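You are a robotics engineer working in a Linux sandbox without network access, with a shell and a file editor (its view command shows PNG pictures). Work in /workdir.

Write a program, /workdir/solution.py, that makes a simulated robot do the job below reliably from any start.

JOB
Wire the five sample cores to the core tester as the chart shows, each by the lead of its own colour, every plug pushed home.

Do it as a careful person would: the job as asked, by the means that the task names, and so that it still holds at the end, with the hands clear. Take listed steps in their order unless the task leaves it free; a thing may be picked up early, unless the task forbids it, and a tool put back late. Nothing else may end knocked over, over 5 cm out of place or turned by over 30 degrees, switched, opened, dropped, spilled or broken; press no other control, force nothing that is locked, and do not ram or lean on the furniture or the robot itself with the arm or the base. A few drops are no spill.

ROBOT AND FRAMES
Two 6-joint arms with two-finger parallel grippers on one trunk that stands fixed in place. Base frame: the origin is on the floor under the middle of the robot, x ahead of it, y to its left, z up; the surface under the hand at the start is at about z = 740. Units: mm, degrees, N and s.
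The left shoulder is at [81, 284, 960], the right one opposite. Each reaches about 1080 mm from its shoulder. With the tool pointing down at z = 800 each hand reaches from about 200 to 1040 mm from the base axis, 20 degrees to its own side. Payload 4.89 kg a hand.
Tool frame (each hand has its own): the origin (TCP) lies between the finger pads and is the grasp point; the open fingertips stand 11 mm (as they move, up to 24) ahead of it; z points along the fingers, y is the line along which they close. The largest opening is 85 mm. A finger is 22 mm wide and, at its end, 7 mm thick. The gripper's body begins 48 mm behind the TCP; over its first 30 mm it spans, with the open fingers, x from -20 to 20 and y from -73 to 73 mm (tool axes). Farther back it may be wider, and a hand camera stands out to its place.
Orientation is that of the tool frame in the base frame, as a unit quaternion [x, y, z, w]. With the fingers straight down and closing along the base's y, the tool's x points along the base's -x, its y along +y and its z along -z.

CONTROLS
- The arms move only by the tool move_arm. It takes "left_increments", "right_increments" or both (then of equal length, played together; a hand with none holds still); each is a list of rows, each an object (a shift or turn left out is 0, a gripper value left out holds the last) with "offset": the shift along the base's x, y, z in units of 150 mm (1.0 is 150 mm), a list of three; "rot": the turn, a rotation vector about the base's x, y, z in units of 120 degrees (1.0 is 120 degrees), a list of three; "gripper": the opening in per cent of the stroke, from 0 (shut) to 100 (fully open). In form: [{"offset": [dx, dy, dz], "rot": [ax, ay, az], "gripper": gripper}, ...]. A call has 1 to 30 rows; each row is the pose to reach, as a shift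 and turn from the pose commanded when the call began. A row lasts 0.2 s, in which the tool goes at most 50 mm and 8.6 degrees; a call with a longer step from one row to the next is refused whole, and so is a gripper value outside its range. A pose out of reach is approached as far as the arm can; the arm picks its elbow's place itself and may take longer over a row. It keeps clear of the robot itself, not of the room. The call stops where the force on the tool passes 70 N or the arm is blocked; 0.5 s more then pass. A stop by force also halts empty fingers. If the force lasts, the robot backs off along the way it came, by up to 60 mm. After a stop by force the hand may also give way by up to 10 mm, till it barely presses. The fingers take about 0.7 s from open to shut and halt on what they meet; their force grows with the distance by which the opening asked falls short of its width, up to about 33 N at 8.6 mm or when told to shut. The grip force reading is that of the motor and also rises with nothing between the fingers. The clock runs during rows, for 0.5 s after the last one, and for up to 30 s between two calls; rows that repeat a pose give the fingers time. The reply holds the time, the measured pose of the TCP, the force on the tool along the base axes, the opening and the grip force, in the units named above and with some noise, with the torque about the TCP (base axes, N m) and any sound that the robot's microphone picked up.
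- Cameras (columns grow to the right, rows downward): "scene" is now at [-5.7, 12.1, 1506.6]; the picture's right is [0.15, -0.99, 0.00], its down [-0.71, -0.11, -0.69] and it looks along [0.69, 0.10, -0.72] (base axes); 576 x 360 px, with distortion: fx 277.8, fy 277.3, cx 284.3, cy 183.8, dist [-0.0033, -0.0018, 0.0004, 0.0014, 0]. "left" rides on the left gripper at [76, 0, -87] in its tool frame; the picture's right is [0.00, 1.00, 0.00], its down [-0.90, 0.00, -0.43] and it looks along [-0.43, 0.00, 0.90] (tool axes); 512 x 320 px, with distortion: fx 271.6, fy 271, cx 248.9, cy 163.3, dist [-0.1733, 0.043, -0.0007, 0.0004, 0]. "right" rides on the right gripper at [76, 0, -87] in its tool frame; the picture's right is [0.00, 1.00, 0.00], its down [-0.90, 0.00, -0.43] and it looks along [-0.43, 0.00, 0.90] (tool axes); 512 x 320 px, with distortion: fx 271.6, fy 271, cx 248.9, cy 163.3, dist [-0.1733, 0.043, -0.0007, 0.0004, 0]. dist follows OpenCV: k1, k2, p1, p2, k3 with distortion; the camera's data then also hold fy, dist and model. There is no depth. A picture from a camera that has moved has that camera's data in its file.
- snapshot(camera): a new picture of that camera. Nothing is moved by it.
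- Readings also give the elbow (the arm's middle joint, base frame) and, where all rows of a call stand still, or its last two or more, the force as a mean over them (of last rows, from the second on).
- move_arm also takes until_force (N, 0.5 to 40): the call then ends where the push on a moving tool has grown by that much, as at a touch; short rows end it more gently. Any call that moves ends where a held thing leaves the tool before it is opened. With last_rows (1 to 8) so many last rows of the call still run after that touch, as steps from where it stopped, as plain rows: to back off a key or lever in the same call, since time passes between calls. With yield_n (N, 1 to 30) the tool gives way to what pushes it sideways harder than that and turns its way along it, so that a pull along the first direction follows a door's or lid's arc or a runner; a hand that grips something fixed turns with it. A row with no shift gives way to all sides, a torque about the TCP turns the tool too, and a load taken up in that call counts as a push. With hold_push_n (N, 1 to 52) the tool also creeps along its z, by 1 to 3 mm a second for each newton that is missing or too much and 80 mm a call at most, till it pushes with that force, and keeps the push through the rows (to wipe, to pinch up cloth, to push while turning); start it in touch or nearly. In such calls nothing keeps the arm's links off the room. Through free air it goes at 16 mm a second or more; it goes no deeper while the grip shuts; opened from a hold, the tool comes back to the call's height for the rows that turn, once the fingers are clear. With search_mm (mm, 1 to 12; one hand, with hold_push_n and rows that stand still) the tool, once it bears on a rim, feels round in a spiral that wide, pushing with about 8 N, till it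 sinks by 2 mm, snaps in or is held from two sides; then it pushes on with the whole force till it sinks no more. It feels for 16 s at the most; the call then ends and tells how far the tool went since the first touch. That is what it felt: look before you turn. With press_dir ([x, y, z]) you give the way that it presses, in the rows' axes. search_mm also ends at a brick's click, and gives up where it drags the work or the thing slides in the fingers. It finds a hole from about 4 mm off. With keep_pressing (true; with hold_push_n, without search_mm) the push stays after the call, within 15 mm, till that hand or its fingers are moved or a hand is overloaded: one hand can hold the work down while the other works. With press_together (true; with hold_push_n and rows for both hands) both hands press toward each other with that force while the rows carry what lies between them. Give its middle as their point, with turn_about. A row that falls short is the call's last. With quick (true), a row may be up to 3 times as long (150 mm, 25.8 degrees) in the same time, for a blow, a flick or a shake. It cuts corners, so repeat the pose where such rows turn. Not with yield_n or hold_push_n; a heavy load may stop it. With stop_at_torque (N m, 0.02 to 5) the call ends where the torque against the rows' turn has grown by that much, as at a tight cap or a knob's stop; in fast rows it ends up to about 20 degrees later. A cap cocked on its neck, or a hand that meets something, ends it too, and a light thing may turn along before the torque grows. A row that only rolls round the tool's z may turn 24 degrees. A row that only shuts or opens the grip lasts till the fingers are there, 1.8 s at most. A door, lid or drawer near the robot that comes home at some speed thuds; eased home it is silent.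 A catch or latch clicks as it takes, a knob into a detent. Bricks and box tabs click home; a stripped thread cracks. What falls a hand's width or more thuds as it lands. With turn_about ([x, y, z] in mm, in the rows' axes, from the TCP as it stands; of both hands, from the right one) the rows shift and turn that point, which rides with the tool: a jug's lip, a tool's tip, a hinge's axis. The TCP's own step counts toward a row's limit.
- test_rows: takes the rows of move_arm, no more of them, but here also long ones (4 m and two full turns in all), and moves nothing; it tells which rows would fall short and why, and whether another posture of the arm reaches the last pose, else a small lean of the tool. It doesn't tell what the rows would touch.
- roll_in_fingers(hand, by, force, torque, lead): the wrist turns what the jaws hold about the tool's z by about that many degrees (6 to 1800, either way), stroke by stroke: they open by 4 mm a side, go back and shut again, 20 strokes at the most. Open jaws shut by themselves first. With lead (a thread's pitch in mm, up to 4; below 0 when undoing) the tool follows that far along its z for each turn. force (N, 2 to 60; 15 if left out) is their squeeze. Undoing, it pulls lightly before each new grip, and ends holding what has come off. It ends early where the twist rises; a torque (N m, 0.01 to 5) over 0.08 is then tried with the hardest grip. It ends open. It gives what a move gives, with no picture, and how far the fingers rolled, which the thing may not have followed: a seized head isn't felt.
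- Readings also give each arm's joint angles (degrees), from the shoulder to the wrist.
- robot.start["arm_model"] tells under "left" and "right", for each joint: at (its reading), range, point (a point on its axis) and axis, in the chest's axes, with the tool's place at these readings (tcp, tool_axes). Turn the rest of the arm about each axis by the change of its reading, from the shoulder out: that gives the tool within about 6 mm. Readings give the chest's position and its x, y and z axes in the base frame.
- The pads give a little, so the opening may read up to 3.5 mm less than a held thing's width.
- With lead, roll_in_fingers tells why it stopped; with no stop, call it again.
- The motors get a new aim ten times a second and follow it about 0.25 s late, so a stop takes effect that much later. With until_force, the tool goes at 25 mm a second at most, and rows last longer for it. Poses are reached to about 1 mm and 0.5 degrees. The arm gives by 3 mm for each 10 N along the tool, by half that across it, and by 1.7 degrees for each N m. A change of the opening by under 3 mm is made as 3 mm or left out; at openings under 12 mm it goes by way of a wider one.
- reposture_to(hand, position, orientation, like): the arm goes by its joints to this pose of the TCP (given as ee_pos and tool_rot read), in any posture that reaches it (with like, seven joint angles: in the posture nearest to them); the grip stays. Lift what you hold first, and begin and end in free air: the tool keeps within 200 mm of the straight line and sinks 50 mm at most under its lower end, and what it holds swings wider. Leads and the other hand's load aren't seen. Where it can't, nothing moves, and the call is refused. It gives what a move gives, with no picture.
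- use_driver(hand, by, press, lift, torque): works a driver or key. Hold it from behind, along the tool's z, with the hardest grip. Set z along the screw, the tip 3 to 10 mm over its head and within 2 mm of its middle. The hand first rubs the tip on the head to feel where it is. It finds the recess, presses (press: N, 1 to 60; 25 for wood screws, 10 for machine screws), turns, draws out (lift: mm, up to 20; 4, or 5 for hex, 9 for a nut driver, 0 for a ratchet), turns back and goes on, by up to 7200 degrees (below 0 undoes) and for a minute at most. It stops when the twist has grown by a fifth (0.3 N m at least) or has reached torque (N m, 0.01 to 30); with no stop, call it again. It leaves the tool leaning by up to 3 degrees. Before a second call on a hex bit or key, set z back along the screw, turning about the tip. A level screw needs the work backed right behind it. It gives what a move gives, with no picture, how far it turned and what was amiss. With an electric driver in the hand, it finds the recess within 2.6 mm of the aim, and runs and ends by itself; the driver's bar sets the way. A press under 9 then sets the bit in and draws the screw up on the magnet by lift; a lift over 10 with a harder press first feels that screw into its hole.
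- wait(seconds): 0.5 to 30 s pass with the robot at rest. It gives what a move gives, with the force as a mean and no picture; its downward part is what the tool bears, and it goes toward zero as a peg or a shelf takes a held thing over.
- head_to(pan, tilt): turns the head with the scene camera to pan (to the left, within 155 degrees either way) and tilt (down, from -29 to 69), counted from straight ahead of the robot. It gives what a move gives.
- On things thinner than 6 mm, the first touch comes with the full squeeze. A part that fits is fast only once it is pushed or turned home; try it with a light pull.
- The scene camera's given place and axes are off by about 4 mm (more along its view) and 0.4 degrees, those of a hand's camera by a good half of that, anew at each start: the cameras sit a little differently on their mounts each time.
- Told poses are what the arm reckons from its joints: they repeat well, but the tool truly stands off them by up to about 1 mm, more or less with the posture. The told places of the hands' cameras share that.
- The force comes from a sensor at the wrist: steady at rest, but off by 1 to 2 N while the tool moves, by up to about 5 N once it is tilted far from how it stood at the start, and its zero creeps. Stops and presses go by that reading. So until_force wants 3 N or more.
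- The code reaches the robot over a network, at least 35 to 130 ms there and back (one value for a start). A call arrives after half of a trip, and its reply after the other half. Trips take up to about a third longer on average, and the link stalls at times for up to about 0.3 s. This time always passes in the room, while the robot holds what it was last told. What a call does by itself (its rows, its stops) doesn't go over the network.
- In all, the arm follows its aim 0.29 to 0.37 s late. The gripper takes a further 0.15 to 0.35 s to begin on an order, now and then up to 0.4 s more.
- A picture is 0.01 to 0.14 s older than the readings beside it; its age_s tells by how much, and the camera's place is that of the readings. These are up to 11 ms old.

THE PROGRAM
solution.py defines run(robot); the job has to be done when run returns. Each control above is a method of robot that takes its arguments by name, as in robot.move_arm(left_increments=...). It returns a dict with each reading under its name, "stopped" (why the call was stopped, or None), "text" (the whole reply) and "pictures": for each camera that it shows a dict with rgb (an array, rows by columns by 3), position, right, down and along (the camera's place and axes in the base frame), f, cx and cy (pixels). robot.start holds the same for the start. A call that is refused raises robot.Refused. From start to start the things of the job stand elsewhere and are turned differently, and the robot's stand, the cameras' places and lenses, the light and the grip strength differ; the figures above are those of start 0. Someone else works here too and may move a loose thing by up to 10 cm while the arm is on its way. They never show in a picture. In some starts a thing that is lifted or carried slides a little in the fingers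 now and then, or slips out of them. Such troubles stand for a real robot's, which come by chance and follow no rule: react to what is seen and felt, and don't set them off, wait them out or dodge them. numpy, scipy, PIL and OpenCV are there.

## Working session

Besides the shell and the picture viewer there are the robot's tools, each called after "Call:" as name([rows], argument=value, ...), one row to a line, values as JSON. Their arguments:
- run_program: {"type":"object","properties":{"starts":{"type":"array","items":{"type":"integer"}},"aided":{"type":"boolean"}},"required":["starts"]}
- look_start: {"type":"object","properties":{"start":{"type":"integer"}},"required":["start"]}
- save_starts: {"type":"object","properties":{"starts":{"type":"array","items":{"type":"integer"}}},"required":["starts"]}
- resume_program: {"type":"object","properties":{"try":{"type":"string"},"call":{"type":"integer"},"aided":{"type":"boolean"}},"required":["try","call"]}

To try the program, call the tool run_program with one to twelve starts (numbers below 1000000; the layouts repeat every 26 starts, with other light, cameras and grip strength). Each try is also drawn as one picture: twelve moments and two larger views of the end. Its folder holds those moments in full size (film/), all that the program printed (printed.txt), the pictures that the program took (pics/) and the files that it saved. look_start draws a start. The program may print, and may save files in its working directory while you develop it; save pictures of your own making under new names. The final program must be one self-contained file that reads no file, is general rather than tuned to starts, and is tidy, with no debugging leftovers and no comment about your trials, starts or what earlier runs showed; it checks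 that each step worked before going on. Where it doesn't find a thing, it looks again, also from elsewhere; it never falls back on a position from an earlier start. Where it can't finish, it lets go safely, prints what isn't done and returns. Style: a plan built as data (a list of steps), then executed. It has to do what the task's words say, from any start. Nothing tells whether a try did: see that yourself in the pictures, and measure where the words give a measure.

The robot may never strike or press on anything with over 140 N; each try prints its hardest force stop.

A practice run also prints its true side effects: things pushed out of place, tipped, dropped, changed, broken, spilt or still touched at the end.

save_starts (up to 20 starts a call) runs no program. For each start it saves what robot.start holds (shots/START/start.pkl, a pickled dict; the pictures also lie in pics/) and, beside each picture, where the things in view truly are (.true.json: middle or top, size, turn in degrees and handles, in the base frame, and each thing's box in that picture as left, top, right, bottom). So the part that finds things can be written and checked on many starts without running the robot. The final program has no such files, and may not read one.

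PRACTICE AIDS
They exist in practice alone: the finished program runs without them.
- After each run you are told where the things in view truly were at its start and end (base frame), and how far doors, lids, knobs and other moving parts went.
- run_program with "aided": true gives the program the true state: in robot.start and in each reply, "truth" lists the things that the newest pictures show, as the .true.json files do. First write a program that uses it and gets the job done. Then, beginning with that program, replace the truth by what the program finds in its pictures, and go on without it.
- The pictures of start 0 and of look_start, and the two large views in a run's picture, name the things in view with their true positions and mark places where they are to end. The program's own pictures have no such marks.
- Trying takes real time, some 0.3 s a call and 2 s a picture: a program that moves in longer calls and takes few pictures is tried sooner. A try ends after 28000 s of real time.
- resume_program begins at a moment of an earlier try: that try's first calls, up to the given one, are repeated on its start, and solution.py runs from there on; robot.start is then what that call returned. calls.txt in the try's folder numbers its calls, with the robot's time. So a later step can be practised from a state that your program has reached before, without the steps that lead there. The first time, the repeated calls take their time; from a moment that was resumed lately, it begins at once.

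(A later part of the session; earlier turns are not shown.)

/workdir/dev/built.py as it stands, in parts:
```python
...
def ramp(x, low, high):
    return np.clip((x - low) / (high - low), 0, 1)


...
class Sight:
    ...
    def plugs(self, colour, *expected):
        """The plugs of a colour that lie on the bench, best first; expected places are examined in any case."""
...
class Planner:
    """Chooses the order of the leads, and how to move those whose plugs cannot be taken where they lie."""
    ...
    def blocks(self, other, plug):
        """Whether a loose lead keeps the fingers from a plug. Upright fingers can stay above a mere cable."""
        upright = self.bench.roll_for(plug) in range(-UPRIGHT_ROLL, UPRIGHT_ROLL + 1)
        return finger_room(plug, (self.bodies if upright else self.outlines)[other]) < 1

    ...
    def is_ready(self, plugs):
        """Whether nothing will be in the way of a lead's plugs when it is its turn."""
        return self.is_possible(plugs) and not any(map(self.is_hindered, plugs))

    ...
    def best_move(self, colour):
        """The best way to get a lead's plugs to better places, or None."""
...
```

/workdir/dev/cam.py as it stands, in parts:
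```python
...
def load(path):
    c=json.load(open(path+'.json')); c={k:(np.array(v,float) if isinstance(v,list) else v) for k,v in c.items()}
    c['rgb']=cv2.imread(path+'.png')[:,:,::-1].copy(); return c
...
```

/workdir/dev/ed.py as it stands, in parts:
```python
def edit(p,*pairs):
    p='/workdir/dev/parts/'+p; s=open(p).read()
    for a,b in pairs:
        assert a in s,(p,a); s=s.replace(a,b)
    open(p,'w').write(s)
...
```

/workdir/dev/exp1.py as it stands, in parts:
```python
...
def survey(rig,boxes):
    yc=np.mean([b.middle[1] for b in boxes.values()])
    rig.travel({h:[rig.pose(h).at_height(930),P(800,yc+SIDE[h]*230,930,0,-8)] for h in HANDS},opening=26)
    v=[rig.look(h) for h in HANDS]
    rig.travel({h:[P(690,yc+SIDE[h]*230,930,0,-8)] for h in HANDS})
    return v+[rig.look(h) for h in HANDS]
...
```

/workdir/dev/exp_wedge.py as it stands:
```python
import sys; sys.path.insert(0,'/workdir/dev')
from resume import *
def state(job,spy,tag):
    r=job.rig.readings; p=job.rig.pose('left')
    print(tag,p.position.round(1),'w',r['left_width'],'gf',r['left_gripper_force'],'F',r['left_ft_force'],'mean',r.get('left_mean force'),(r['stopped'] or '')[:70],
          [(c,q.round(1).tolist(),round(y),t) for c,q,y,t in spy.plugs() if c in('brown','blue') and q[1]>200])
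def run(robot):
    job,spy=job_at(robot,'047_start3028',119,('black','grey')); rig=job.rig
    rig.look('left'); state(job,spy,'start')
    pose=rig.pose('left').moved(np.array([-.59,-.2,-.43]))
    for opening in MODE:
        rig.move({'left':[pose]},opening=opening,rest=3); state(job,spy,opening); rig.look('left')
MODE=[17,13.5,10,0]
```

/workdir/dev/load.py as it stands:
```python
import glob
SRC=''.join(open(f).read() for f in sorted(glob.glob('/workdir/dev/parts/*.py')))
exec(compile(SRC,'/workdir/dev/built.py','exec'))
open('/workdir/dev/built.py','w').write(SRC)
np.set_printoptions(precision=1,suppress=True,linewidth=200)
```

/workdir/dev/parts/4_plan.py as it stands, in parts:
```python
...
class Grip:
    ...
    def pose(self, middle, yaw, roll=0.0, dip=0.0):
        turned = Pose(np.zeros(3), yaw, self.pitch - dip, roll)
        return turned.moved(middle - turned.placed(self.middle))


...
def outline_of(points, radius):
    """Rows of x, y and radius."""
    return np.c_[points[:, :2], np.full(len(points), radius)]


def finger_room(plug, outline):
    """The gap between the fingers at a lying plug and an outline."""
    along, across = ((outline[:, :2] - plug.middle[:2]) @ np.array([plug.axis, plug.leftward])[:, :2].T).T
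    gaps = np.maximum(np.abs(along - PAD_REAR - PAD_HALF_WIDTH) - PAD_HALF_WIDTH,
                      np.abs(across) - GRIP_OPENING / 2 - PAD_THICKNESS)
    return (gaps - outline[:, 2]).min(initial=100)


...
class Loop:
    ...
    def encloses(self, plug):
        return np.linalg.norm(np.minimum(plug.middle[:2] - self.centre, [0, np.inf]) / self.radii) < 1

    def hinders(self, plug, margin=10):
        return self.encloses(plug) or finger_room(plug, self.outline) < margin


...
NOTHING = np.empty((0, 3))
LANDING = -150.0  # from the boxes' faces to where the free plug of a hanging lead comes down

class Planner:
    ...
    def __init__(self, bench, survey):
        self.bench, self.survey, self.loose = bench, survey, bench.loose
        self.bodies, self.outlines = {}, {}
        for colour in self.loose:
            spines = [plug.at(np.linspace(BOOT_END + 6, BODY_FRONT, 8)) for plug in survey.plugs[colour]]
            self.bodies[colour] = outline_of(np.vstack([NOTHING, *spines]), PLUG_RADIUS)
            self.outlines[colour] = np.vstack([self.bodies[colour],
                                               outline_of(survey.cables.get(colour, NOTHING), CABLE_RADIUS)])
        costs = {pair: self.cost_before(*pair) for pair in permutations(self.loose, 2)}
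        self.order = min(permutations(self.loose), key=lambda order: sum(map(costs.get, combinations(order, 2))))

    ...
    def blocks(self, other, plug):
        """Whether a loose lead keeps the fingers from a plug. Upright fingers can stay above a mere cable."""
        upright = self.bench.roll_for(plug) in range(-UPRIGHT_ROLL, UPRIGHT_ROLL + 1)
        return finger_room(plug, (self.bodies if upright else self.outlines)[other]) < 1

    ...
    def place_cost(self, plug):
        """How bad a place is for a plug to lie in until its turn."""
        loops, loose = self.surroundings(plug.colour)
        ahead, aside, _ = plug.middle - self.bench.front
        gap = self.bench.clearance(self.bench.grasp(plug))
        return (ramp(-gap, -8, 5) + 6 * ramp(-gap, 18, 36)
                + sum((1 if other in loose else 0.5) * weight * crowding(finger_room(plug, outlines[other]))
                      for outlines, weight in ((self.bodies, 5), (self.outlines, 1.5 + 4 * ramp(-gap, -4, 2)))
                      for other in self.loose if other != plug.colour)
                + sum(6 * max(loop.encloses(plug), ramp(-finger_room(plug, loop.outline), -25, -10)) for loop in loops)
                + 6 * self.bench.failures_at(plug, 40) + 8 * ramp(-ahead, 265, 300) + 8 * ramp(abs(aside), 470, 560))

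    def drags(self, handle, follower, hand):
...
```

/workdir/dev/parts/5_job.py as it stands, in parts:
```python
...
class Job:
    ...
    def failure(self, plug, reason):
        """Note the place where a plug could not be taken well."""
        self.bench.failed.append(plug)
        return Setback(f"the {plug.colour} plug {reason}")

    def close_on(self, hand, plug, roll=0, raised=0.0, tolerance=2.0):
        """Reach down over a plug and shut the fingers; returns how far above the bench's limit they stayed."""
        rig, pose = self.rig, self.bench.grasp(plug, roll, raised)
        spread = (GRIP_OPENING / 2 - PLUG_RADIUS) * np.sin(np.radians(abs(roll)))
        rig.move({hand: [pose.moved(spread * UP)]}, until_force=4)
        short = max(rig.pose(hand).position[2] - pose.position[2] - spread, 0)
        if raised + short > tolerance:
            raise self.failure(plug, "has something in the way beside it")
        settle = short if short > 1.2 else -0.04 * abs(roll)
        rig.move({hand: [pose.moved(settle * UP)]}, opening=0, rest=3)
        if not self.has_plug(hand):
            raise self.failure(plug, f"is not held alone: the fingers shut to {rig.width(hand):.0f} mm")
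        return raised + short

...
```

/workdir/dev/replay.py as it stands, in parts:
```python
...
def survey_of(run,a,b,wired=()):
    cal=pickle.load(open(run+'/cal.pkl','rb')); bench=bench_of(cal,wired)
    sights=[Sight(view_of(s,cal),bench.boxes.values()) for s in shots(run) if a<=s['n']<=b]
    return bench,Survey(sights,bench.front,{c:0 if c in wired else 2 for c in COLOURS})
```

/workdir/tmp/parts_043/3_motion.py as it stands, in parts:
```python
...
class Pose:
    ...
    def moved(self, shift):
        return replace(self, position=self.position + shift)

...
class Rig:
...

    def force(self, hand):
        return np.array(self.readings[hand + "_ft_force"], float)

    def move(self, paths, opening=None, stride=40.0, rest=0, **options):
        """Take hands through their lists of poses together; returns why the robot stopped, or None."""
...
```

View /workdir/tmp/v.png

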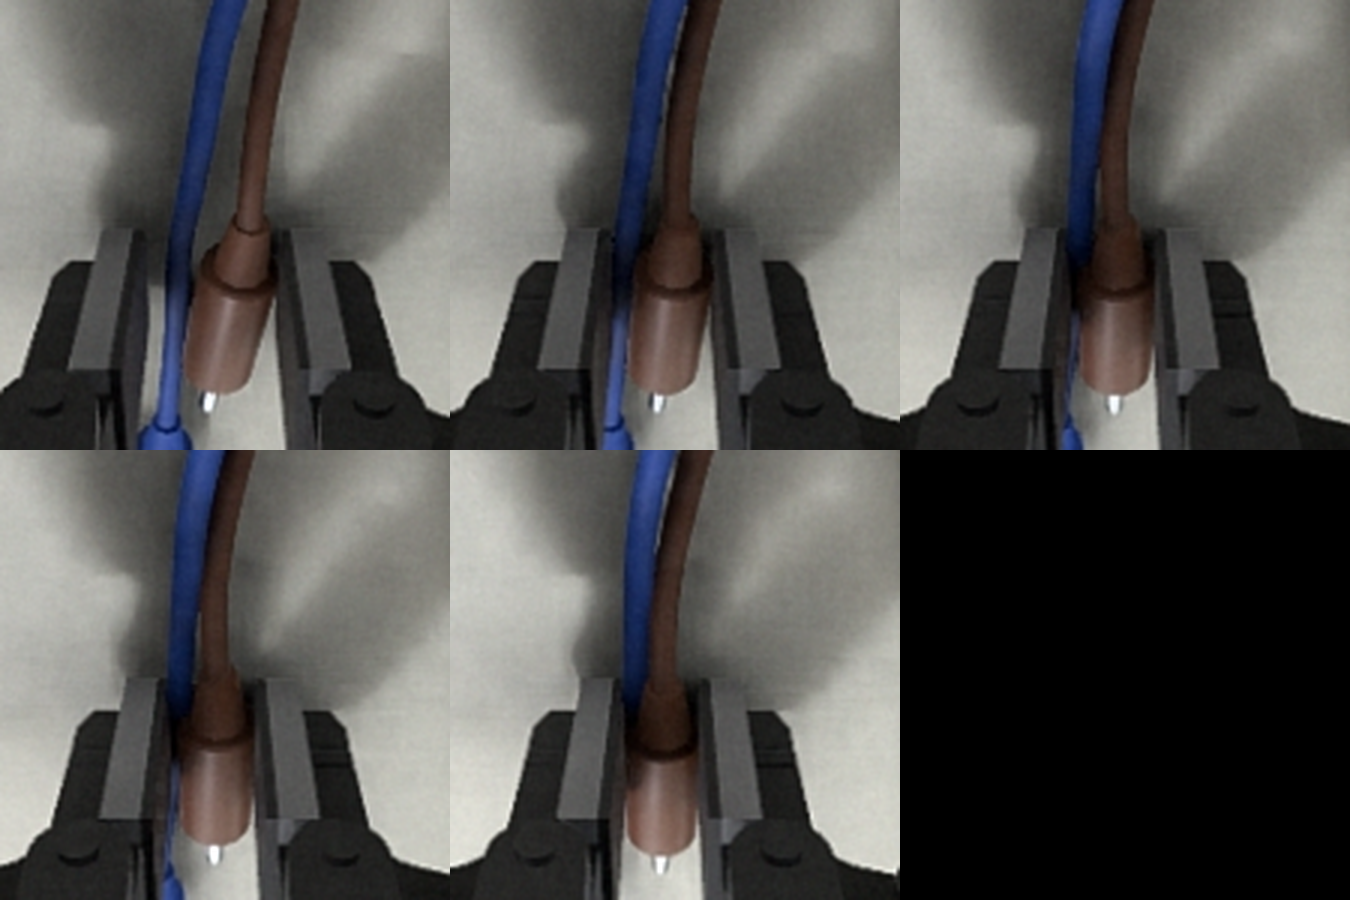

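```bash
cd /workdir && sed -i 's/^MODE=.*/MODE=[14.5,22,14.0,22,15,22,0]/' dev/exp_wedge.py && sed -i "s/state(job,spy,opening); rig.look('left')/state(job,spy,opening)/" dev/exp_wedge.py && grep -n "class Survey" -A75 dev/parts/1_vision.py | grep -n -i "cable" ; cat tmp/plan26.py; grep -n "GRIP_OPENING\b.*=" dev/parts/1_vision.py; sed -n 1,50p dev/parts/1_vision.py
```

```text
2:461-    """What lies on the bench, as maps seen from above and as plugs and cables."""
7:466-        self.corner = front * [1, 1, 0] + [-330, -620, TABLE + CABLE_RADIUS]
18:477-        self.cables = {colour: self.trace(*pair) for colour, pair in self.plugs.items() if len(pair) == 2}
25:484-        """The points of the cable from one plug to the other: the way that keeps best to their colour."""
41:500-        """How sure it is, from 0 to 1, that one cable crosses over another, hiding a piece of it."""
42:501-        if upper not in self.cables or lower not in self.cables:
44:503-        near = cdist(self.cables[upper], self.cables[lower]) < 3
47:506-        on_upper, on_lower = self.index(self.cables[upper][near.any(1)]), self.index(self.cables[lower][near.any(0)])
62:521-              for place, radius in ((-23, 3.7), (-25, 3.3), (BOOT_END, 2.9), (-30.5, CABLE_RADIUS))]
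import sys,pickle,time,json; sys.path.insert(0,'dev')
from load import *; from spy import plugs_of
CAL=pickle.load(open('tmp/cal.pkl','rb'))
def ys_of(s):
    if s<12: return CAL[s][1]['left'].middle[1]
    v=View.of(pickle.load(open(f'shots/{s}/start.pkl','rb'))['pictures']['scene']); best=None
    for y in (94.5,144.5,194.5,244.5,294.5):
        q=sample(v.rgb,v.project(grid([900,930],[y-269-100,y-269+100,y-269-125,y-269+125],[852]))); o=(q[:,0]-q[:,2])/(q.sum(1)+1)
        sc=o[[0,1,4,5]].sum()-o[[2,3,6,7]].sum()
        if best is None or sc>best[0]: best=(sc,y)
    return best[1]
STACK=['blue','brown','green','black','grey']
class Fake:
    def __init__(s,plugs):
        s.plugs=plugs; s.stack=list(STACK); s.update()
    def update(s):
        s.cables={}
        for c,(a,b) in s.plugs.items():
            t=np.linspace(0,1,200)[:,None]; A,B=a.at(BOOT_END),b.at(BOOT_END); s.cables[c]=(1-t)**3*A+3*t*(1-t)**2*(A-120*a.axis)+3*t*t*(1-t)*(B-120*b.axis)+t**3*B-4.5*UP
    def lies_on(s,u,l): return float(cdist(s.cables[u],s.cables[l]).min()<3 and s.stack.index(u)>s.stack.index(l))
for s in range(26):
    T=plugs_of(json.load(open(f'shots/{s}/pics/000_scene.true.json'))); ys=ys_of(s)
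    bench=Bench({'left':Box(np.array([874.5,ys,785]),0),'right':Box(np.array([874.5,ys-269,785]),0)},[STACK.index(c) for c in COLOURS],range(5))
    P={c:[Plug(c,t[1]*[1,1,0]+LYING*UP,heading(t[2]),1) for t in T if t[0]==c] for c in COLOURS}
    if any(len(v)!=2 for v in P.values()): print(s,'incomplete'); continue
    sv=Fake(P); out=[]; t0=time.time()
    for it in range(6):
        pl=Planner(bench,sv); bad=[c for c in pl.order if not pl.is_ready(P[c])]
        if not bad: break
        c=bad[0]; d=pl.best_move(c)
        if d is None: out.append(c+' STUCK'); break
        plug,place=d.handle,d.place; o=[p for p in P[c] if p is not plug][0]; L=np.linalg.norm(place.middle-o.middle); pull=max(0,L-516)
        out.append(f"{c}-{bench.hand_for(plug)[0]} r{bench.roll_for(plug):.0f} {(place.middle-plug.middle)[:2].round().astype(int)} {d.cost:.1f}{' AFRESH' if d.afresh else ''}")
        ax=unit(plug.middle-o.middle)
        P[c]=[place,Plug(c,place.at(-506),-place.axis) if d.afresh else Plug(c,o.middle+pull*ax,unit(o.axis-pull/40*ax))]; sv.update()
    viol=[(a,b) for a,b in combinations(pl.order,2) if sv.lies_on(b,a)]
    print(s,' '.join(c[:4] for c in pl.order),out,'VIOL' if viol else '',viol or '','%.1f'%(time.time()-t0))
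39:OPEN, GRIP_OPENING = 85.0, 22.0
"""Wire the five sample cores to the core tester, each by the lead of its own colour.

The hands' cameras measure the sockets, read the chart and find the leads. A lead is taken by both plugs at once and
pushed home at both ends; one whose plugs cannot be taken where they lie is moved first. After each plan of steps the
bench is looked at anew and the next plan is made.
"""
from collections import Counter, namedtuple
from dataclasses import dataclass, replace
from itertools import combinations, permutations

import cv2
import numpy as np
from scipy.optimize import least_squares, linear_sum_assignment
from scipy.sparse import coo_matrix
from scipy.sparse.csgraph import dijkstra
from scipy.spatial.distance import cdist
from scipy.spatial.transform import Rotation

# The colours of cores and leads, as logarithms against a light ground: lightness, red over green, blue over green.
TINTS = {"brown": (-0.8, 0.35, -0.15), "black": (-1.2, 0.0, 0.08), "grey": (-0.38, -0.03, 0.07),
         "blue": (-0.65, -0.4, 0.7), "green": (-0.7, -0.78, -0.44)}
COLOURS = list(TINTS)
HANDS = ("left", "right")
SIDE, OTHER = {"left": 1, "right": -1}, {"left": "right", "right": "left"}
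POLARITY = {"left": -1, "right": 1}  # the sample's discs are darker than their panel, the tester's lighter
UP = np.array([0.0, 0.0, 1.0])

# Sizes in mm. Places along a plug count from its middle toward the pin.
TABLE = 740.0
SOCKET_HEIGHT, SOCKET_PITCH, DISC_RADIUS = 45.0, 42.0, 11.0
BOX_HALF_WIDTH, BOX_DEPTH, BOX_HEIGHT = 112.0, 110.0, 112.0
CHART_HEIGHT, CHART_PITCH, CHART_LEAN = 109.0, 38.5, 32.0  # of its middle line; between its lines; in degrees
PLUG_RADIUS, CABLE_RADIUS = 6.5, 2.0
PIN_TIP, BODY_FRONT, BODY_REAR, BOOT_END = 25.0, 10.0, -17.0, -27.0
LEAD_LENGTH = 516.0  # between the middles of its plugs
HOME = 11.3  # from a socket to the middle of a plug that is pushed home
LYING = TABLE + PLUG_RADIUS
CRUISE, OVER_LOOPS = 900.0, 1000.0  # heights that clear the boxes, and the reach of a wired lead
OPEN, GRIP_OPENING = 85.0, 22.0


# ---------------------------------------------------------------- geometry

def unit(v):
    return v / np.linalg.norm(v, axis=-1, keepdims=True)


def heading(yaw):
    a = np.radians(yaw)
    return np.stack([np.cos(a), np.sin(a), 0 * a], -1)
```

Call:
resume_program(try="047_start3028", call=119, aided=true)

```text
start 3028: the program ran to its end; ended at 246 s after 8 calls; force stops 0; side effects: ct blue lead is still touched; picture: runs/049_start3028/film.png
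truly, at the start (base frame, mm): grey test lead middle [777.0, 253.0, 743.0]; test plug middle [767.0, 508.0, 746.0], turned -173.0 degrees; test plug middle [837.0, 12.0, 746.0], turned 28.0 degrees; green test lead middle [691.0, 158.0, 743.0]; test plug middle [675.0, 415.0, 746.0], turned 4.0 degrees; test plug middle [704.0, -100.0, 746.0], turned -177.0 degrees; brown test lead middle [751.0, 47.0, 744.0]; test plug middle [714.0, 301.0, 746.0], turned 12.0 degrees; test plug middle [774.0, -209.0, 746.0], turned -176.0 degrees; blue test lead middle [742.0, 129.0, 744.0]; test plug middle [720.0, 386.0, 746.0], turned 5.0 degrees; test plug middle [753.0, -129.0, 747.0], turned -154.0 degrees; black test lead middle [770.0, 12.0, 743.0]; test plug middle [830.0, 263.0, 746.0], turned 160.0 degrees; test plug middle [732.0, -243.0, 746.0], turned -6.0 degrees
truly, at the end (base frame, mm): grey test lead middle [735.0, 127.0, 759.0]; green test lead middle [688.0, 157.0, 742.0]; test plug middle [676.0, 415.0, 747.0], turned 5.0 degrees; test plug middle [706.0, -100.0, 747.0], turned 11.0 degrees; brown test lead middle [712.0, 97.0, 748.0]; test plug middle [716.0, 349.0, 747.0], turned -12.0 degrees; test plug middle [801.0, -136.0, 747.0], turned -145.0 degrees; blue test lead middle [712.0, 137.0, 747.0]; test plug middle [771.0, 381.0, 747.0], turned -28.0 degrees; test plug middle [747.0, -110.0, 747.0], turned -161.0 degrees; black test lead middle [733.0, 148.0, 762.0]; test chart middle [1108.0, 102.0, 873.0], turned -96.0 degrees
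start [728.6 295.9 767.2] w 21.6 gf 0.0 F [-0.5, -0.2, 1.1] mean None  [('brown', [728.0, 311.0, 746.0], 73, 90), ('blue', [752.0, 365.0, 747.0], 74, 90)]
14.5 [727.8 295.3 767.3] w 13.9 gf 12.6 F [-0.4, -0.3, 2.8] mean [-0.48, -0.08, 2.63]  [('brown', [729.0, 312.0, 746.0], 81, 90), ('blue', [754.0, 363.0, 747.0], 71, 90)]
22 [727.7 295.2 767.1] w 22.1 gf 0.1 F [-1.1, -0.1, 4.6] mean [-1.05, -0.18, 4.55]  [('brown', [728.0, 313.0, 746.0], 71, 90), ('blue', [754.0, 364.0, 747.0], 71, 90)]
14.0 [729.  295.5 767.5] w 13.9 gf 7.2 F [2.2, -1.1, 3.9] mean [1.65, -1.25, 4.17]  [('brown', [730.0, 313.0, 746.0], 80, 90), ('blue', [757.0, 363.0, 747.0], 69, 90)]
22 [728.4 295.7 767.1] w 22.3 gf 0.9 F [1.9, -1.8, 4.2] mean [1.86, -1.58, 4.06]  [('brown', [729.0, 314.0, 746.0], 72, 90), ('blue', [756.0, 363.0, 747.0], 68, 90)]
15 [727.7 295.7 767.5] w 15.6 gf 2.7 F [0.4, -0.2, 1.1] mean [1.05, -1.26, 6.5] stopped in row 4 (left hand): the held thing left the tool; the comman [('brown', [729.0, 316.0, 746.0], 81, 90), ('blue', [755.0, 363.0, 747.0], 68, 90)]
22 [727.4 295.7 767.3] w 21.6 gf 0.1 F [-1.6, 0.1, 1.8] mean [-1.29, 0.11, 1.69]  [('brown', [729.0, 316.0, 746.0], 71, 90), ('blue', [756.0, 363.0, 747.0], 66, 90)]
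0 [728.9 295.1 769.7] w 0.0 gf 24.1 F [-1.6, -0.8, 8.4] mean [-2.18, -1.77, 8.56]  [('brown', [716.0, 349.0, 747.0], 78, 90), ('blue', [771.0, 381.0, 747.0], 63, 90)]
```

```bash
cd /workdir && cat > tmp/scan_w.py <<'E'
import pickle,sys,glob
sys.path.insert(0,'dev')
from load import *
W=[]
for f in sorted(glob.glob('runs/0[2-9]*/spy.pkl')):
    L=pickle.load(open(f,'rb'))
    for e in L:
        r=e['reply']
        if e['name']!='move_arm': continue
        for h in e['held']:
            w=r[h+'_width']
            if 5<w<20:
                W.append(w)
                if w>13.2 or w<12.3: print(f,e['n'],e['tag'],w)
print(np.unique(np.round(W,1),return_counts=True))
E
python tmp/scan_w.py | tail -40; sed -n 455,512p dev/parts/1_vision.py; python tmp/plan26.py > tmp/plan26_before.txt; cat tmp/plan26_before.txt
```

```text
runs/026_start2004/spy.pkl 90 lift 13.3
runs/027_start2071/spy.pkl 110 lift 11.9
runs/027_start2071/spy.pkl 111 drag_to 11.9
runs/027_start2071/spy.pkl 112 put_down 11.9
runs/028_start2004/spy.pkl 92 draw_clear 13.3
(array([11.9, 12.7, 12.8, 12.9, 13.3]), array([   3, 1168, 2056, 1014,    2]))
    choices = [list(chosen) for size in range(count + 1) for chosen in combinations(plugs, size)
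               if size < 2 or distance(*chosen) < LEAD_LENGTH + 15]
    return max(choices, key=lambda chosen: sum(plug.score for plug in chosen))


class Survey:
    """What lies on the bench, as maps seen from above and as plugs and cables."""
    CELL = 2.0

    def __init__(self, sights, front, loose_ends):
        """loose_ends tells for each colour how many plugs to look for."""
        self.corner = front * [1, 1, 0] + [-330, -620, TABLE + CABLE_RADIUS]
        self.cells = self.corner + self.CELL * grid(np.arange(200), np.arange(620), [0]).reshape(200, 620, 3)
        nearness = np.array([s.shows(self.cells) / np.linalg.norm(self.cells - s.view.position, axis=-1)
                             for s in sights])
        self.maps = {colour: np.take_along_axis(np.array([s.likeness(colour, self.cells) for s in sights]),
                                                nearness.argmax(0)[None], 0)[0] * nearness.any(0)
                     for colour in COLOURS}
        plugs = distinct([plug for colour in COLOURS if loose_ends[colour] for s in sights for plug in s.plugs(colour)])
        plugs = [plug for plug in plugs if plug.score > 0.62 and abs(plug.middle[1] - front[1]) < 600]
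        self.plugs = {colour: likeliest([plug for plug in plugs if plug.colour == colour], loose_ends[colour])
                      for colour in COLOURS}
        self.cables = {colour: self.trace(*pair) for colour, pair in self.plugs.items() if len(pair) == 2}

    def index(self, points):
        steps = np.round((points - self.corner)[..., :2] / self.CELL).astype(int)
        return tuple(np.moveaxis(np.clip(steps, 0, np.array(self.cells.shape[:2]) - 1), -1, 0))

    def trace(self, first, second):
        """The points of the cable from one plug to the other: the way that keeps best to their colour."""
        toll = (1 + 15 * (1 - self.maps[first.colour]) ** 2).ravel()
        ids = np.arange(toll.size).reshape(self.cells.shape[:2])
        links = [(ids[1:], ids[:-1], 1), (ids[:, 1:], ids[:, :-1], 1),
                 (ids[1:, 1:], ids[:-1, :-1], 1.41), (ids[1:, :-1], ids[:-1, 1:], 1.41)]
        a, b, length = np.hstack([[a.ravel(), b.ravel(), np.full(a.size, length)] for a, b, length in links])
        a, b = a.astype(int), b.astype(int)
        start, end = (ids[self.index(plug.at(BOOT_END))] for plug in (first, second))
        graph = coo_matrix((length * (toll[a] + toll[b]), (a, b)), (toll.size, toll.size))
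        before = dijkstra(graph, directed=False, indices=start, return_predecessors=True)[1]
        way = [end]
        while way[-1] != start:
            way.append(before[way[-1]])
        return self.cells.reshape(-1, 3)[way[::-1]]

    def lies_on(self, upper, lower):
        """How sure it is, from 0 to 1, that one cable crosses over another, hiding a piece of it."""
        if upper not in self.cables or lower not in self.cables:
            return 0.0
        near = cdist(self.cables[upper], self.cables[lower]) < 3
        if not near.any():
            return 0.0
        on_upper, on_lower = self.index(self.cables[upper][near.any(1)]), self.index(self.cables[lower][near.any(0)])
        lead = self.maps[upper] - self.maps[lower]
        return float(ramp(lead[on_lower].max() + lead[on_upper].min(), -0.3, 0.3))


# ---------------------------------------------------------------- plugs in the fingers and in the sockets

0 blac brow blue grey gree []   0.2
1 blac gree blue brow grey ['blue-r r0 [ -6 -80] 2.2']   1.9
2 blac blue brow grey gree []   0.2
3 grey blac brow gree blue ['grey-r r0 [ -4 -64] 2.5']   1.5
4 blac blue brow grey gree []   0.2
5 blac grey gree brow blue ['green-l r0 [-138 -541] 6.7 AFRESH']   1.7
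6 brow blac grey blue gree ['black-l r0 [-96  34] 1.9', 'grey-l r0 [-76   3] 2.0']   4.5
7 blac brow grey gree blue ['black-r r0 [ -42 -131] 2.4', 'brown-l r0 [-4 26] 0.9']   3.9
8 blac grey blue gree brow []   0.2
9 blac brow blue grey gree ['black-r r0 [-134 -189] 4.4', 'grey-l r0 [ 58 105] 2.7']   2.9
10 blac brow grey gree blue []   0.2
11 blue blac brow grey gree ['black-r r0 [-108  300] 7.5 AFRESH']   1.5
12 grey blac brow gree blue []   0.2
13 blac blue grey brow gree []   0.2
14 blac gree brow grey blue ['brown-l r0 [-112  -11] 1.7']   1.5
15 blac brow blue grey gree ['grey-l r0 [-38  52] 1.8']   1.7
16 blac gree grey brow blue []   0.2
17 blac blue grey brow gree []   0.2
18 brow blue blac grey gree ['black-l r-12 [ -98 -341] 15.1 AFRESH']   1.9
19 gree blac brow grey blue ['black-r r4 [-10 -24] 4.2']   1.7
20 blac brow blue grey gree ['black-r r0 [   4 -129] 4.6']   1.4
21 blac brow grey blue gree []   0.2
22 blue blac grey gree brow []   0.2
23 blue blac brow grey gree []   0.2
24 blac blue brow grey gree []   0.2
25 blac blue brow grey gree []   0.2
```

```bash
cd /workdir && cat dev/ed.py && cp -r dev/parts tmp/parts_047 && python - <<'E'
import sys; sys.path.insert(0,'dev')
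def sub(f,a,b):
    p='dev/parts/'+f; s=open(p).read(); assert s.count(a)==1,(f,a,s.count(a)); open(p,'w').write(s.replace(a,b))
sub('4_plan.py','''            spines = [plug.at(np.linspace(BOOT_END + 6, BODY_FRONT, 8)) for plug in survey.plugs[colour]]
            self.bodies[colour] = outline_of(np.vstack([NOTHING, *spines]), PLUG_RADIUS)
            self.outlines[colour] = np.vstack([self.bodies[colour],
                                               outline_of(survey.cables.get(colour, NOTHING), CABLE_RADIUS)])
''','''            spines = [plug.at(np.linspace(BOOT_END + 6, BODY_FRONT, 8)) for plug in survey.plugs[colour]]
            cable = outline_of(survey.cables.get(colour, NOTHING), CABLE_RADIUS)
            self.bodies[colour] = np.vstack([outline_of(np.vstack([NOTHING, *spines]), PLUG_RADIUS),
                                             cable[:RAISED_END], cable[-RAISED_END:]])
            self.outlines[colour] = np.vstack([self.bodies[colour], cable])
''')
sub('4_plan.py','''LANDING = -150.0  #''','''RAISED_END = 20  # so many points of a cable's track, next to a plug, stand off the bench
LANDING = -150.0  #''')
sub('4_plan.py','''Upright fingers can stay above a mere cable."""''','''Upright fingers can stay above a lying cable."""''')
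sub('3_motion.py','''    def force(self, hand):
''','''    def grip_force(self, hand):
        return self.readings[hand + "_gripper_force"]

    def force(self, hand):
''')
sub('5_job.py','''        """Reach down over a plug and shut the fingers; returns how far above the bench's limit they stayed."""
''','''        """Reach down over a plug and shut the fingers; returns how far above the bench's limit they stayed.

        They halt just short of the plug first, to feel for a cable beside it, which must not be squeezed.
        """
''')
sub('5_job.py','''        settle = short if short > 1.2 else -0.04 * abs(roll)
        rig.move({hand: [pose.moved(settle * UP)]}, opening=0, rest=3)
''','''        pose = pose.moved((short if short > 1.2 else -0.04 * abs(roll)) * UP)
        rig.move({hand: [pose]}, opening=2 * PLUG_RADIUS + 0.9, rest=3)
        if rig.grip_force(hand) > 5 and plug.middle[2] < LYING + 5:
            raise self.failure(plug, "is not alone between the fingers")
        rig.move({hand: [pose]}, opening=0, rest=3)
''')
E
python tmp/plan26.py > tmp/plan26_after.txt; diff <(sed 's/ [0-9.]*$//' tmp/plan26_before.txt) <(sed 's/ [0-9.]*$//' tmp/plan26_after.txt); cat dev/replay.py
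```

```text
def edit(p,*pairs):
    p='/workdir/dev/parts/'+p; s=open(p).read()
    for a,b in pairs:
        assert a in s,(p,a); s=s.replace(a,b)
    open(p,'w').write(s)
def between(p,a,b,new):
    p='/workdir/dev/parts/'+p; s=open(p).read(); i=s.index(a); j=s.index(b,i) if b else len(s)
    open(p,'w').write(s[:i]+new+s[j:])
7,8c7,8
< 6 brow blac grey blue gree ['black-l r0 [-96  34] 1.9', 'grey-l r0 [-76   3] 2.0']  
< 7 blac brow grey gree blue ['black-r r0 [ -42 -131] 2.4', 'brown-l r0 [-4 26] 0.9']  
---
> 6 brow blac grey blue gree ['black-l r0 [36 73] 2.1', 'grey-l r0 [-76   3] 2.0']  
> 7 blac brow grey gree blue ['black-r r0 [ -42 -131] 2.4', 'brown-l r0 [-16  13] 0.9']  
16c16
< 15 blac brow blue grey gree ['grey-l r0 [-38  52] 1.8']  
---
> 15 blac brow blue grey gree ['grey-l r0 [-50   0] 2.1']  
19,21c19,21
< 18 brow blue blac grey gree ['black-l r-12 [ -98 -341] 15.1 AFRESH']  
< 19 gree blac brow grey blue ['black-r r4 [-10 -24] 4.2']  
< 20 blac brow blue grey gree ['black-r r0 [   4 -129] 4.6']  
---
> 18 brow blue grey blac gree ['black-l r-12 [ -98 -281] 15.1 AFRESH', 'black-r r0 [-104   -7] 1.3', 'black-r r0 [  0 -78] 1.1']  
> 19 gree blac brow grey blue ['black-r r4 [-10 -24] 4.9']  
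> 20 blac brow blue grey gree ['black-r r0 [   4 -142] 4.7']  
"""Rebuilds the bench and a survey from a spied run."""
import sys,pickle,glob; sys.path.insert(0,'/workdir/dev')
from load import *; from off import *; from spy import plugs_of; from show import pose_of
def view_of(s,cal):
    h=s['cam']; pose=pose_of(s['reply'],h).moved(-cal['height'][h]*UP); v=View.of(pic(s['path']))
    return replace(v,rgb=v.rgb/cal['white'][h],position=pose.placed(cal['mount'][h])).shifted(cal['err'][h])
def bench_of(cal,wired=()):
    b=Bench(cal['boxes'],(1,3,4,0,2),range(5))
    for c in wired: b.seated[c]=set(HANDS)
    return b
def survey_of(run,a,b,wired=()):
    cal=pickle.load(open(run+'/cal.pkl','rb')); bench=bench_of(cal,wired)
    sights=[Sight(view_of(s,cal),bench.boxes.values()) for s in shots(run) if a<=s['n']<=b]
    return bench,Survey(sights,bench.front,{c:0 if c in wired else 2 for c in COLOURS})
```

```bash
cd /workdir && sed -e 's/^for s in range(26):/for s in [18]:/' -e "s/        if not bad: break/        print(pl.order,{c:[(p.middle[:2].round().astype(int).tolist(),round(yaw_of(p.axis)),bool(pl.is_hindered(p)),[o for o in COLOURS if o!=c and pl.blocks(o,p)]) for p in P[c]] for c in COLOURS})\n        if not bad: break/" tmp/plan26.py > tmp/plan18.py && python tmp/plan18.py; cat > tmp/rp.py <<'E'
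import sys; sys.path.insert(0,'dev')
from replay import *
bench,sv=survey_of('runs/047_start3028',104,111,('black','grey'))
pl=Planner(bench,sv); print(pl.order)
for c in pl.order:
    print(c,pl.is_ready(sv.plugs[c]),[(p.middle[:2].round().tolist(),[o for o in pl.loose if o!=c and pl.blocks(o,p)]) for p in sv.plugs[c]])
    if not pl.is_ready(sv.plugs[c]): m=pl.best_move(c); print('  move',round(m.cost,1),m.handle.middle.round(),m.place.middle.round(),m.afresh)
E
python tmp/rp.py
```

```text
('black', 'brown', 'blue', 'grey', 'green') {'brown': [([843, 141], 90, False, ['black']), ([831, -375], -92, False, [])], 'black': [([820, 246], 92, True, ['blue']), ([819, -269], -92, True, ['brown'])], 'grey': [([645, 185], 92, False, []), ([706, -327], -92, False, [])], 'blue': [([858, 333], 83, False, []), ([780, -163], -81, False, [])], 'green': [([706, 200], 100, False, []), ([640, -293], -85, False, [])]}
('brown', 'blue', 'black', 'grey', 'green') {'brown': [([843, 141], 90, False, []), ([831, -375], -92, False, [])], 'black': [([722, -35], -90, True, []), ([724, 471], 90, False, [])], 'grey': [([645, 185], 92, False, []), ([706, -327], -92, False, [])], 'blue': [([858, 333], 83, False, []), ([780, -163], -81, False, [])], 'green': [([706, 200], 100, False, []), ([640, -293], -85, False, [])]}
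('brown', 'blue', 'grey', 'black', 'green') {'brown': [([843, 141], 90, False, []), ([831, -375], -92, False, [])], 'black': [([618, -42], -102, True, []), ([724, 463], 90, False, [])], 'grey': [([645, 185], 92, False, []), ([706, -327], -92, False, [])], 'blue': [([858, 333], 83, False, []), ([780, -163], -81, False, [])], 'green': [([706, 200], 100, False, []), ([640, -293], -85, False, [])]}
('brown', 'blue', 'grey', 'black', 'green') {'brown': [([843, 141], 90, False, []), ([831, -375], -92, False, [])], 'black': [([618, -120], -101, False, []), ([709, 388], 82, False, [])], 'grey': [([645, 185], 92, False, []), ([706, -327], -92, False, [])], 'blue': [([858, 333], 83, False, []), ([780, -163], -81, False, [])], 'green': [([706, 200], 100, False, []), ([640, -293], -85, False, [])]}
18 brow blue grey blac gree ['black-l r-12 [ -98 -281] 15.1 AFRESH', 'black-r r0 [-104   -7] 1.3', 'black-r r0 [  0 -78] 1.1']   5.0
('brown', 'blue', 'green')
brown False [([806.0, -145.0], []), ([689.0, 317.0], ['blue'])]
  move 4.8 [ 806. -145.  746.] [ 835. -191.  746.] False
blue True [([744.0, -121.0], ['brown']), ([702.0, 375.0], [])]
green True [([705.0, -102.0], ['blue']), ([675.0, 416.0], [])]
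```

```bash
cd /workdir && python - <<'E'
import sys; sys.path.insert(0,'dev')
from ed import *
edit('4_plan.py',('''                + sum(6 * max(loop.encloses(plug), ramp(-finger_room(plug, loop.outline), -25, -10)) for loop in loops)
''','''                + sum(6 * max(loop.encloses(plug), ramp(-finger_room(plug, loop.outline), -25, -10)) for loop in loops)
                + 0.8 * any(self.bench.loops[other].hinders(plug) for other in loose)
'''))
E
python tmp/plan26.py > tmp/plan26_after.txt; diff <(sed 's/ [0-9.]*$//' tmp/plan26_before.txt) <(sed 's/ [0-9.]*$//' tmp/plan26_after.txt); cat tmp/plan26_after.txt | awk '{print $NF}' | tr '\n' ' '
```

```text
4c4
< 3 grey blac brow gree blue ['grey-r r0 [ -4 -64] 2.5']  
---
> 3 grey blac brow gree blue ['grey-r r0 [ -4 -64] 3.3']  
7,8c7,8
< 6 brow blac grey blue gree ['black-l r0 [-96  34] 1.9', 'grey-l r0 [-76   3] 2.0']  
< 7 blac brow grey gree blue ['black-r r0 [ -42 -131] 2.4', 'brown-l r0 [-4 26] 0.9']  
---
> 6 brow blac grey blue gree ['black-l r0 [-96  99] 2.5', 'grey-l r0 [-76   3] 2.0']  
> 7 blac brow grey gree blue ['black-r r0 [ -42 -131] 3.2', 'brown-l r0 [-16  13] 0.9']  
10c10
< 9 blac brow blue grey gree ['black-r r0 [-134 -189] 4.4', 'grey-l r0 [ 58 105] 2.7']  
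---
> 9 blac brow blue grey gree ['black-r r0 [-134 -189] 5.2', 'grey-l r0 [ 58 105] 2.7']  
12c12
< 11 blue blac brow grey gree ['black-r r0 [-108  300] 7.5 AFRESH']  
---
> 11 blue blac brow grey gree ['black-r r0 [-108  300] 8.3 AFRESH']  
16c16
< 15 blac brow blue grey gree ['grey-l r0 [-38  52] 1.8']  
---
> 15 blac brow blue grey gree ['grey-l r0 [-50   0] 2.1']  
19,21c19,21
< 18 brow blue blac grey gree ['black-l r-12 [ -98 -341] 15.1 AFRESH']  
< 19 gree blac brow grey blue ['black-r r4 [-10 -24] 4.2']  
< 20 blac brow blue grey gree ['black-r r0 [   4 -129] 4.6']  
---
> 18 brow blue grey blac gree ['black-l r-12 [ -98 -281] 15.9 AFRESH', 'black-r r0 [-104   19] 1.4']  
> 19 gree blac brow grey blue ['black-r r4 [-142   41] 5.4']  
> 20 blac brow blue grey gree ['black-r r0 [   4 -142] 5.5']  
0.1 1.9 0.2 1.6 0.2 1.8 4.5 4.8 0.2 3.4 0.2 1.9 0.2 0.2 1.8 1.9 0.2 0.2 3.3 2.0 1.7 0.2 0.2 0.2 0.2 0.2 
```

```bash
cd /workdir && python - <<'E'
import sys; sys.path.insert(0,'dev')
from ed import *
edit('4_plan.py',('''                + 0.8 * any(self.bench.loops[other].hinders(plug) for other in loose)
''',''))
E
cp dev/wrapper_solution.py solution.py; cat dev/faults.json; cat dev/summ.py
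```

```text
{}
"""summ.py RUN...: setbacks, in-hand changes and odd probes"""
import sys,pickle; sys.path.insert(0,'/workdir/dev')
from load import *; from show import inhand,pose_of; from spy import plugs_of
for run in sys.argv[1:]:
    L=pickle.load(open(run+'/spy.pkl','rb')); T=open(run+'/trace.txt').read().splitlines()
    last=[e for e in L if e['name']!='snapshot'][-1]
    print('==',run,'t=%.0f'%last['reply']['time_s'],'calls',len(L),'drags',sum('drag_to' in l for l in T),'|',open(run+'/printed.txt').read().splitlines()[-1])
    for i,l in enumerate(T):
        if 'SETBACK' in l and 'has moved' not in l: print('  ',[x for x in T[:i] if x.startswith('#')][-1][:40],l.strip()[:110])
        if 'doubts' in l and '[]' not in l: print('  ',l[:200])
    prev={}
    for e in L:
        if e['name']=='snapshot': continue
        r=e['reply']
        if r['stopped'] and not e['tag'].endswith(('close_on','put_down')): print('   stop',e['n'],e['tag'],r['stopped'][:70])
        for h in HANDS:
            if h not in e['held']: prev.pop(h,None); continue
            if not 11<r[h+'_width']<14.3 and 'let_go' not in e['tag']: print('   width',e['n'],e['tag'],h,r[h+'_width'])
            q=inhand(e,h)
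            if q is None: continue
            p=q[2]; t=[t for t in plugs_of(r['truth']) if t[0]==e['held'][h][0] and np.linalg.norm(t[1]-p.position)<60][0]
            cur=np.r_[p.local(t[1]),t[3]-p.pitch]
            if h in prev and (np.abs(cur-prev[h])>[2.2,2.2,2.2,4]).any(): print('   slide',e['n'],e['tag'],h,t[0],(cur-prev[h]))
            prev[h]=cur
            if e['tag']=='line_up' and (np.abs(q[0]-[0,0,1])>[3,2,2]).any() or e['tag']=='line_up' and abs(t[3]-90)>3: print('   lineup',e['n'],h,t[0],q[0],t[3])
```

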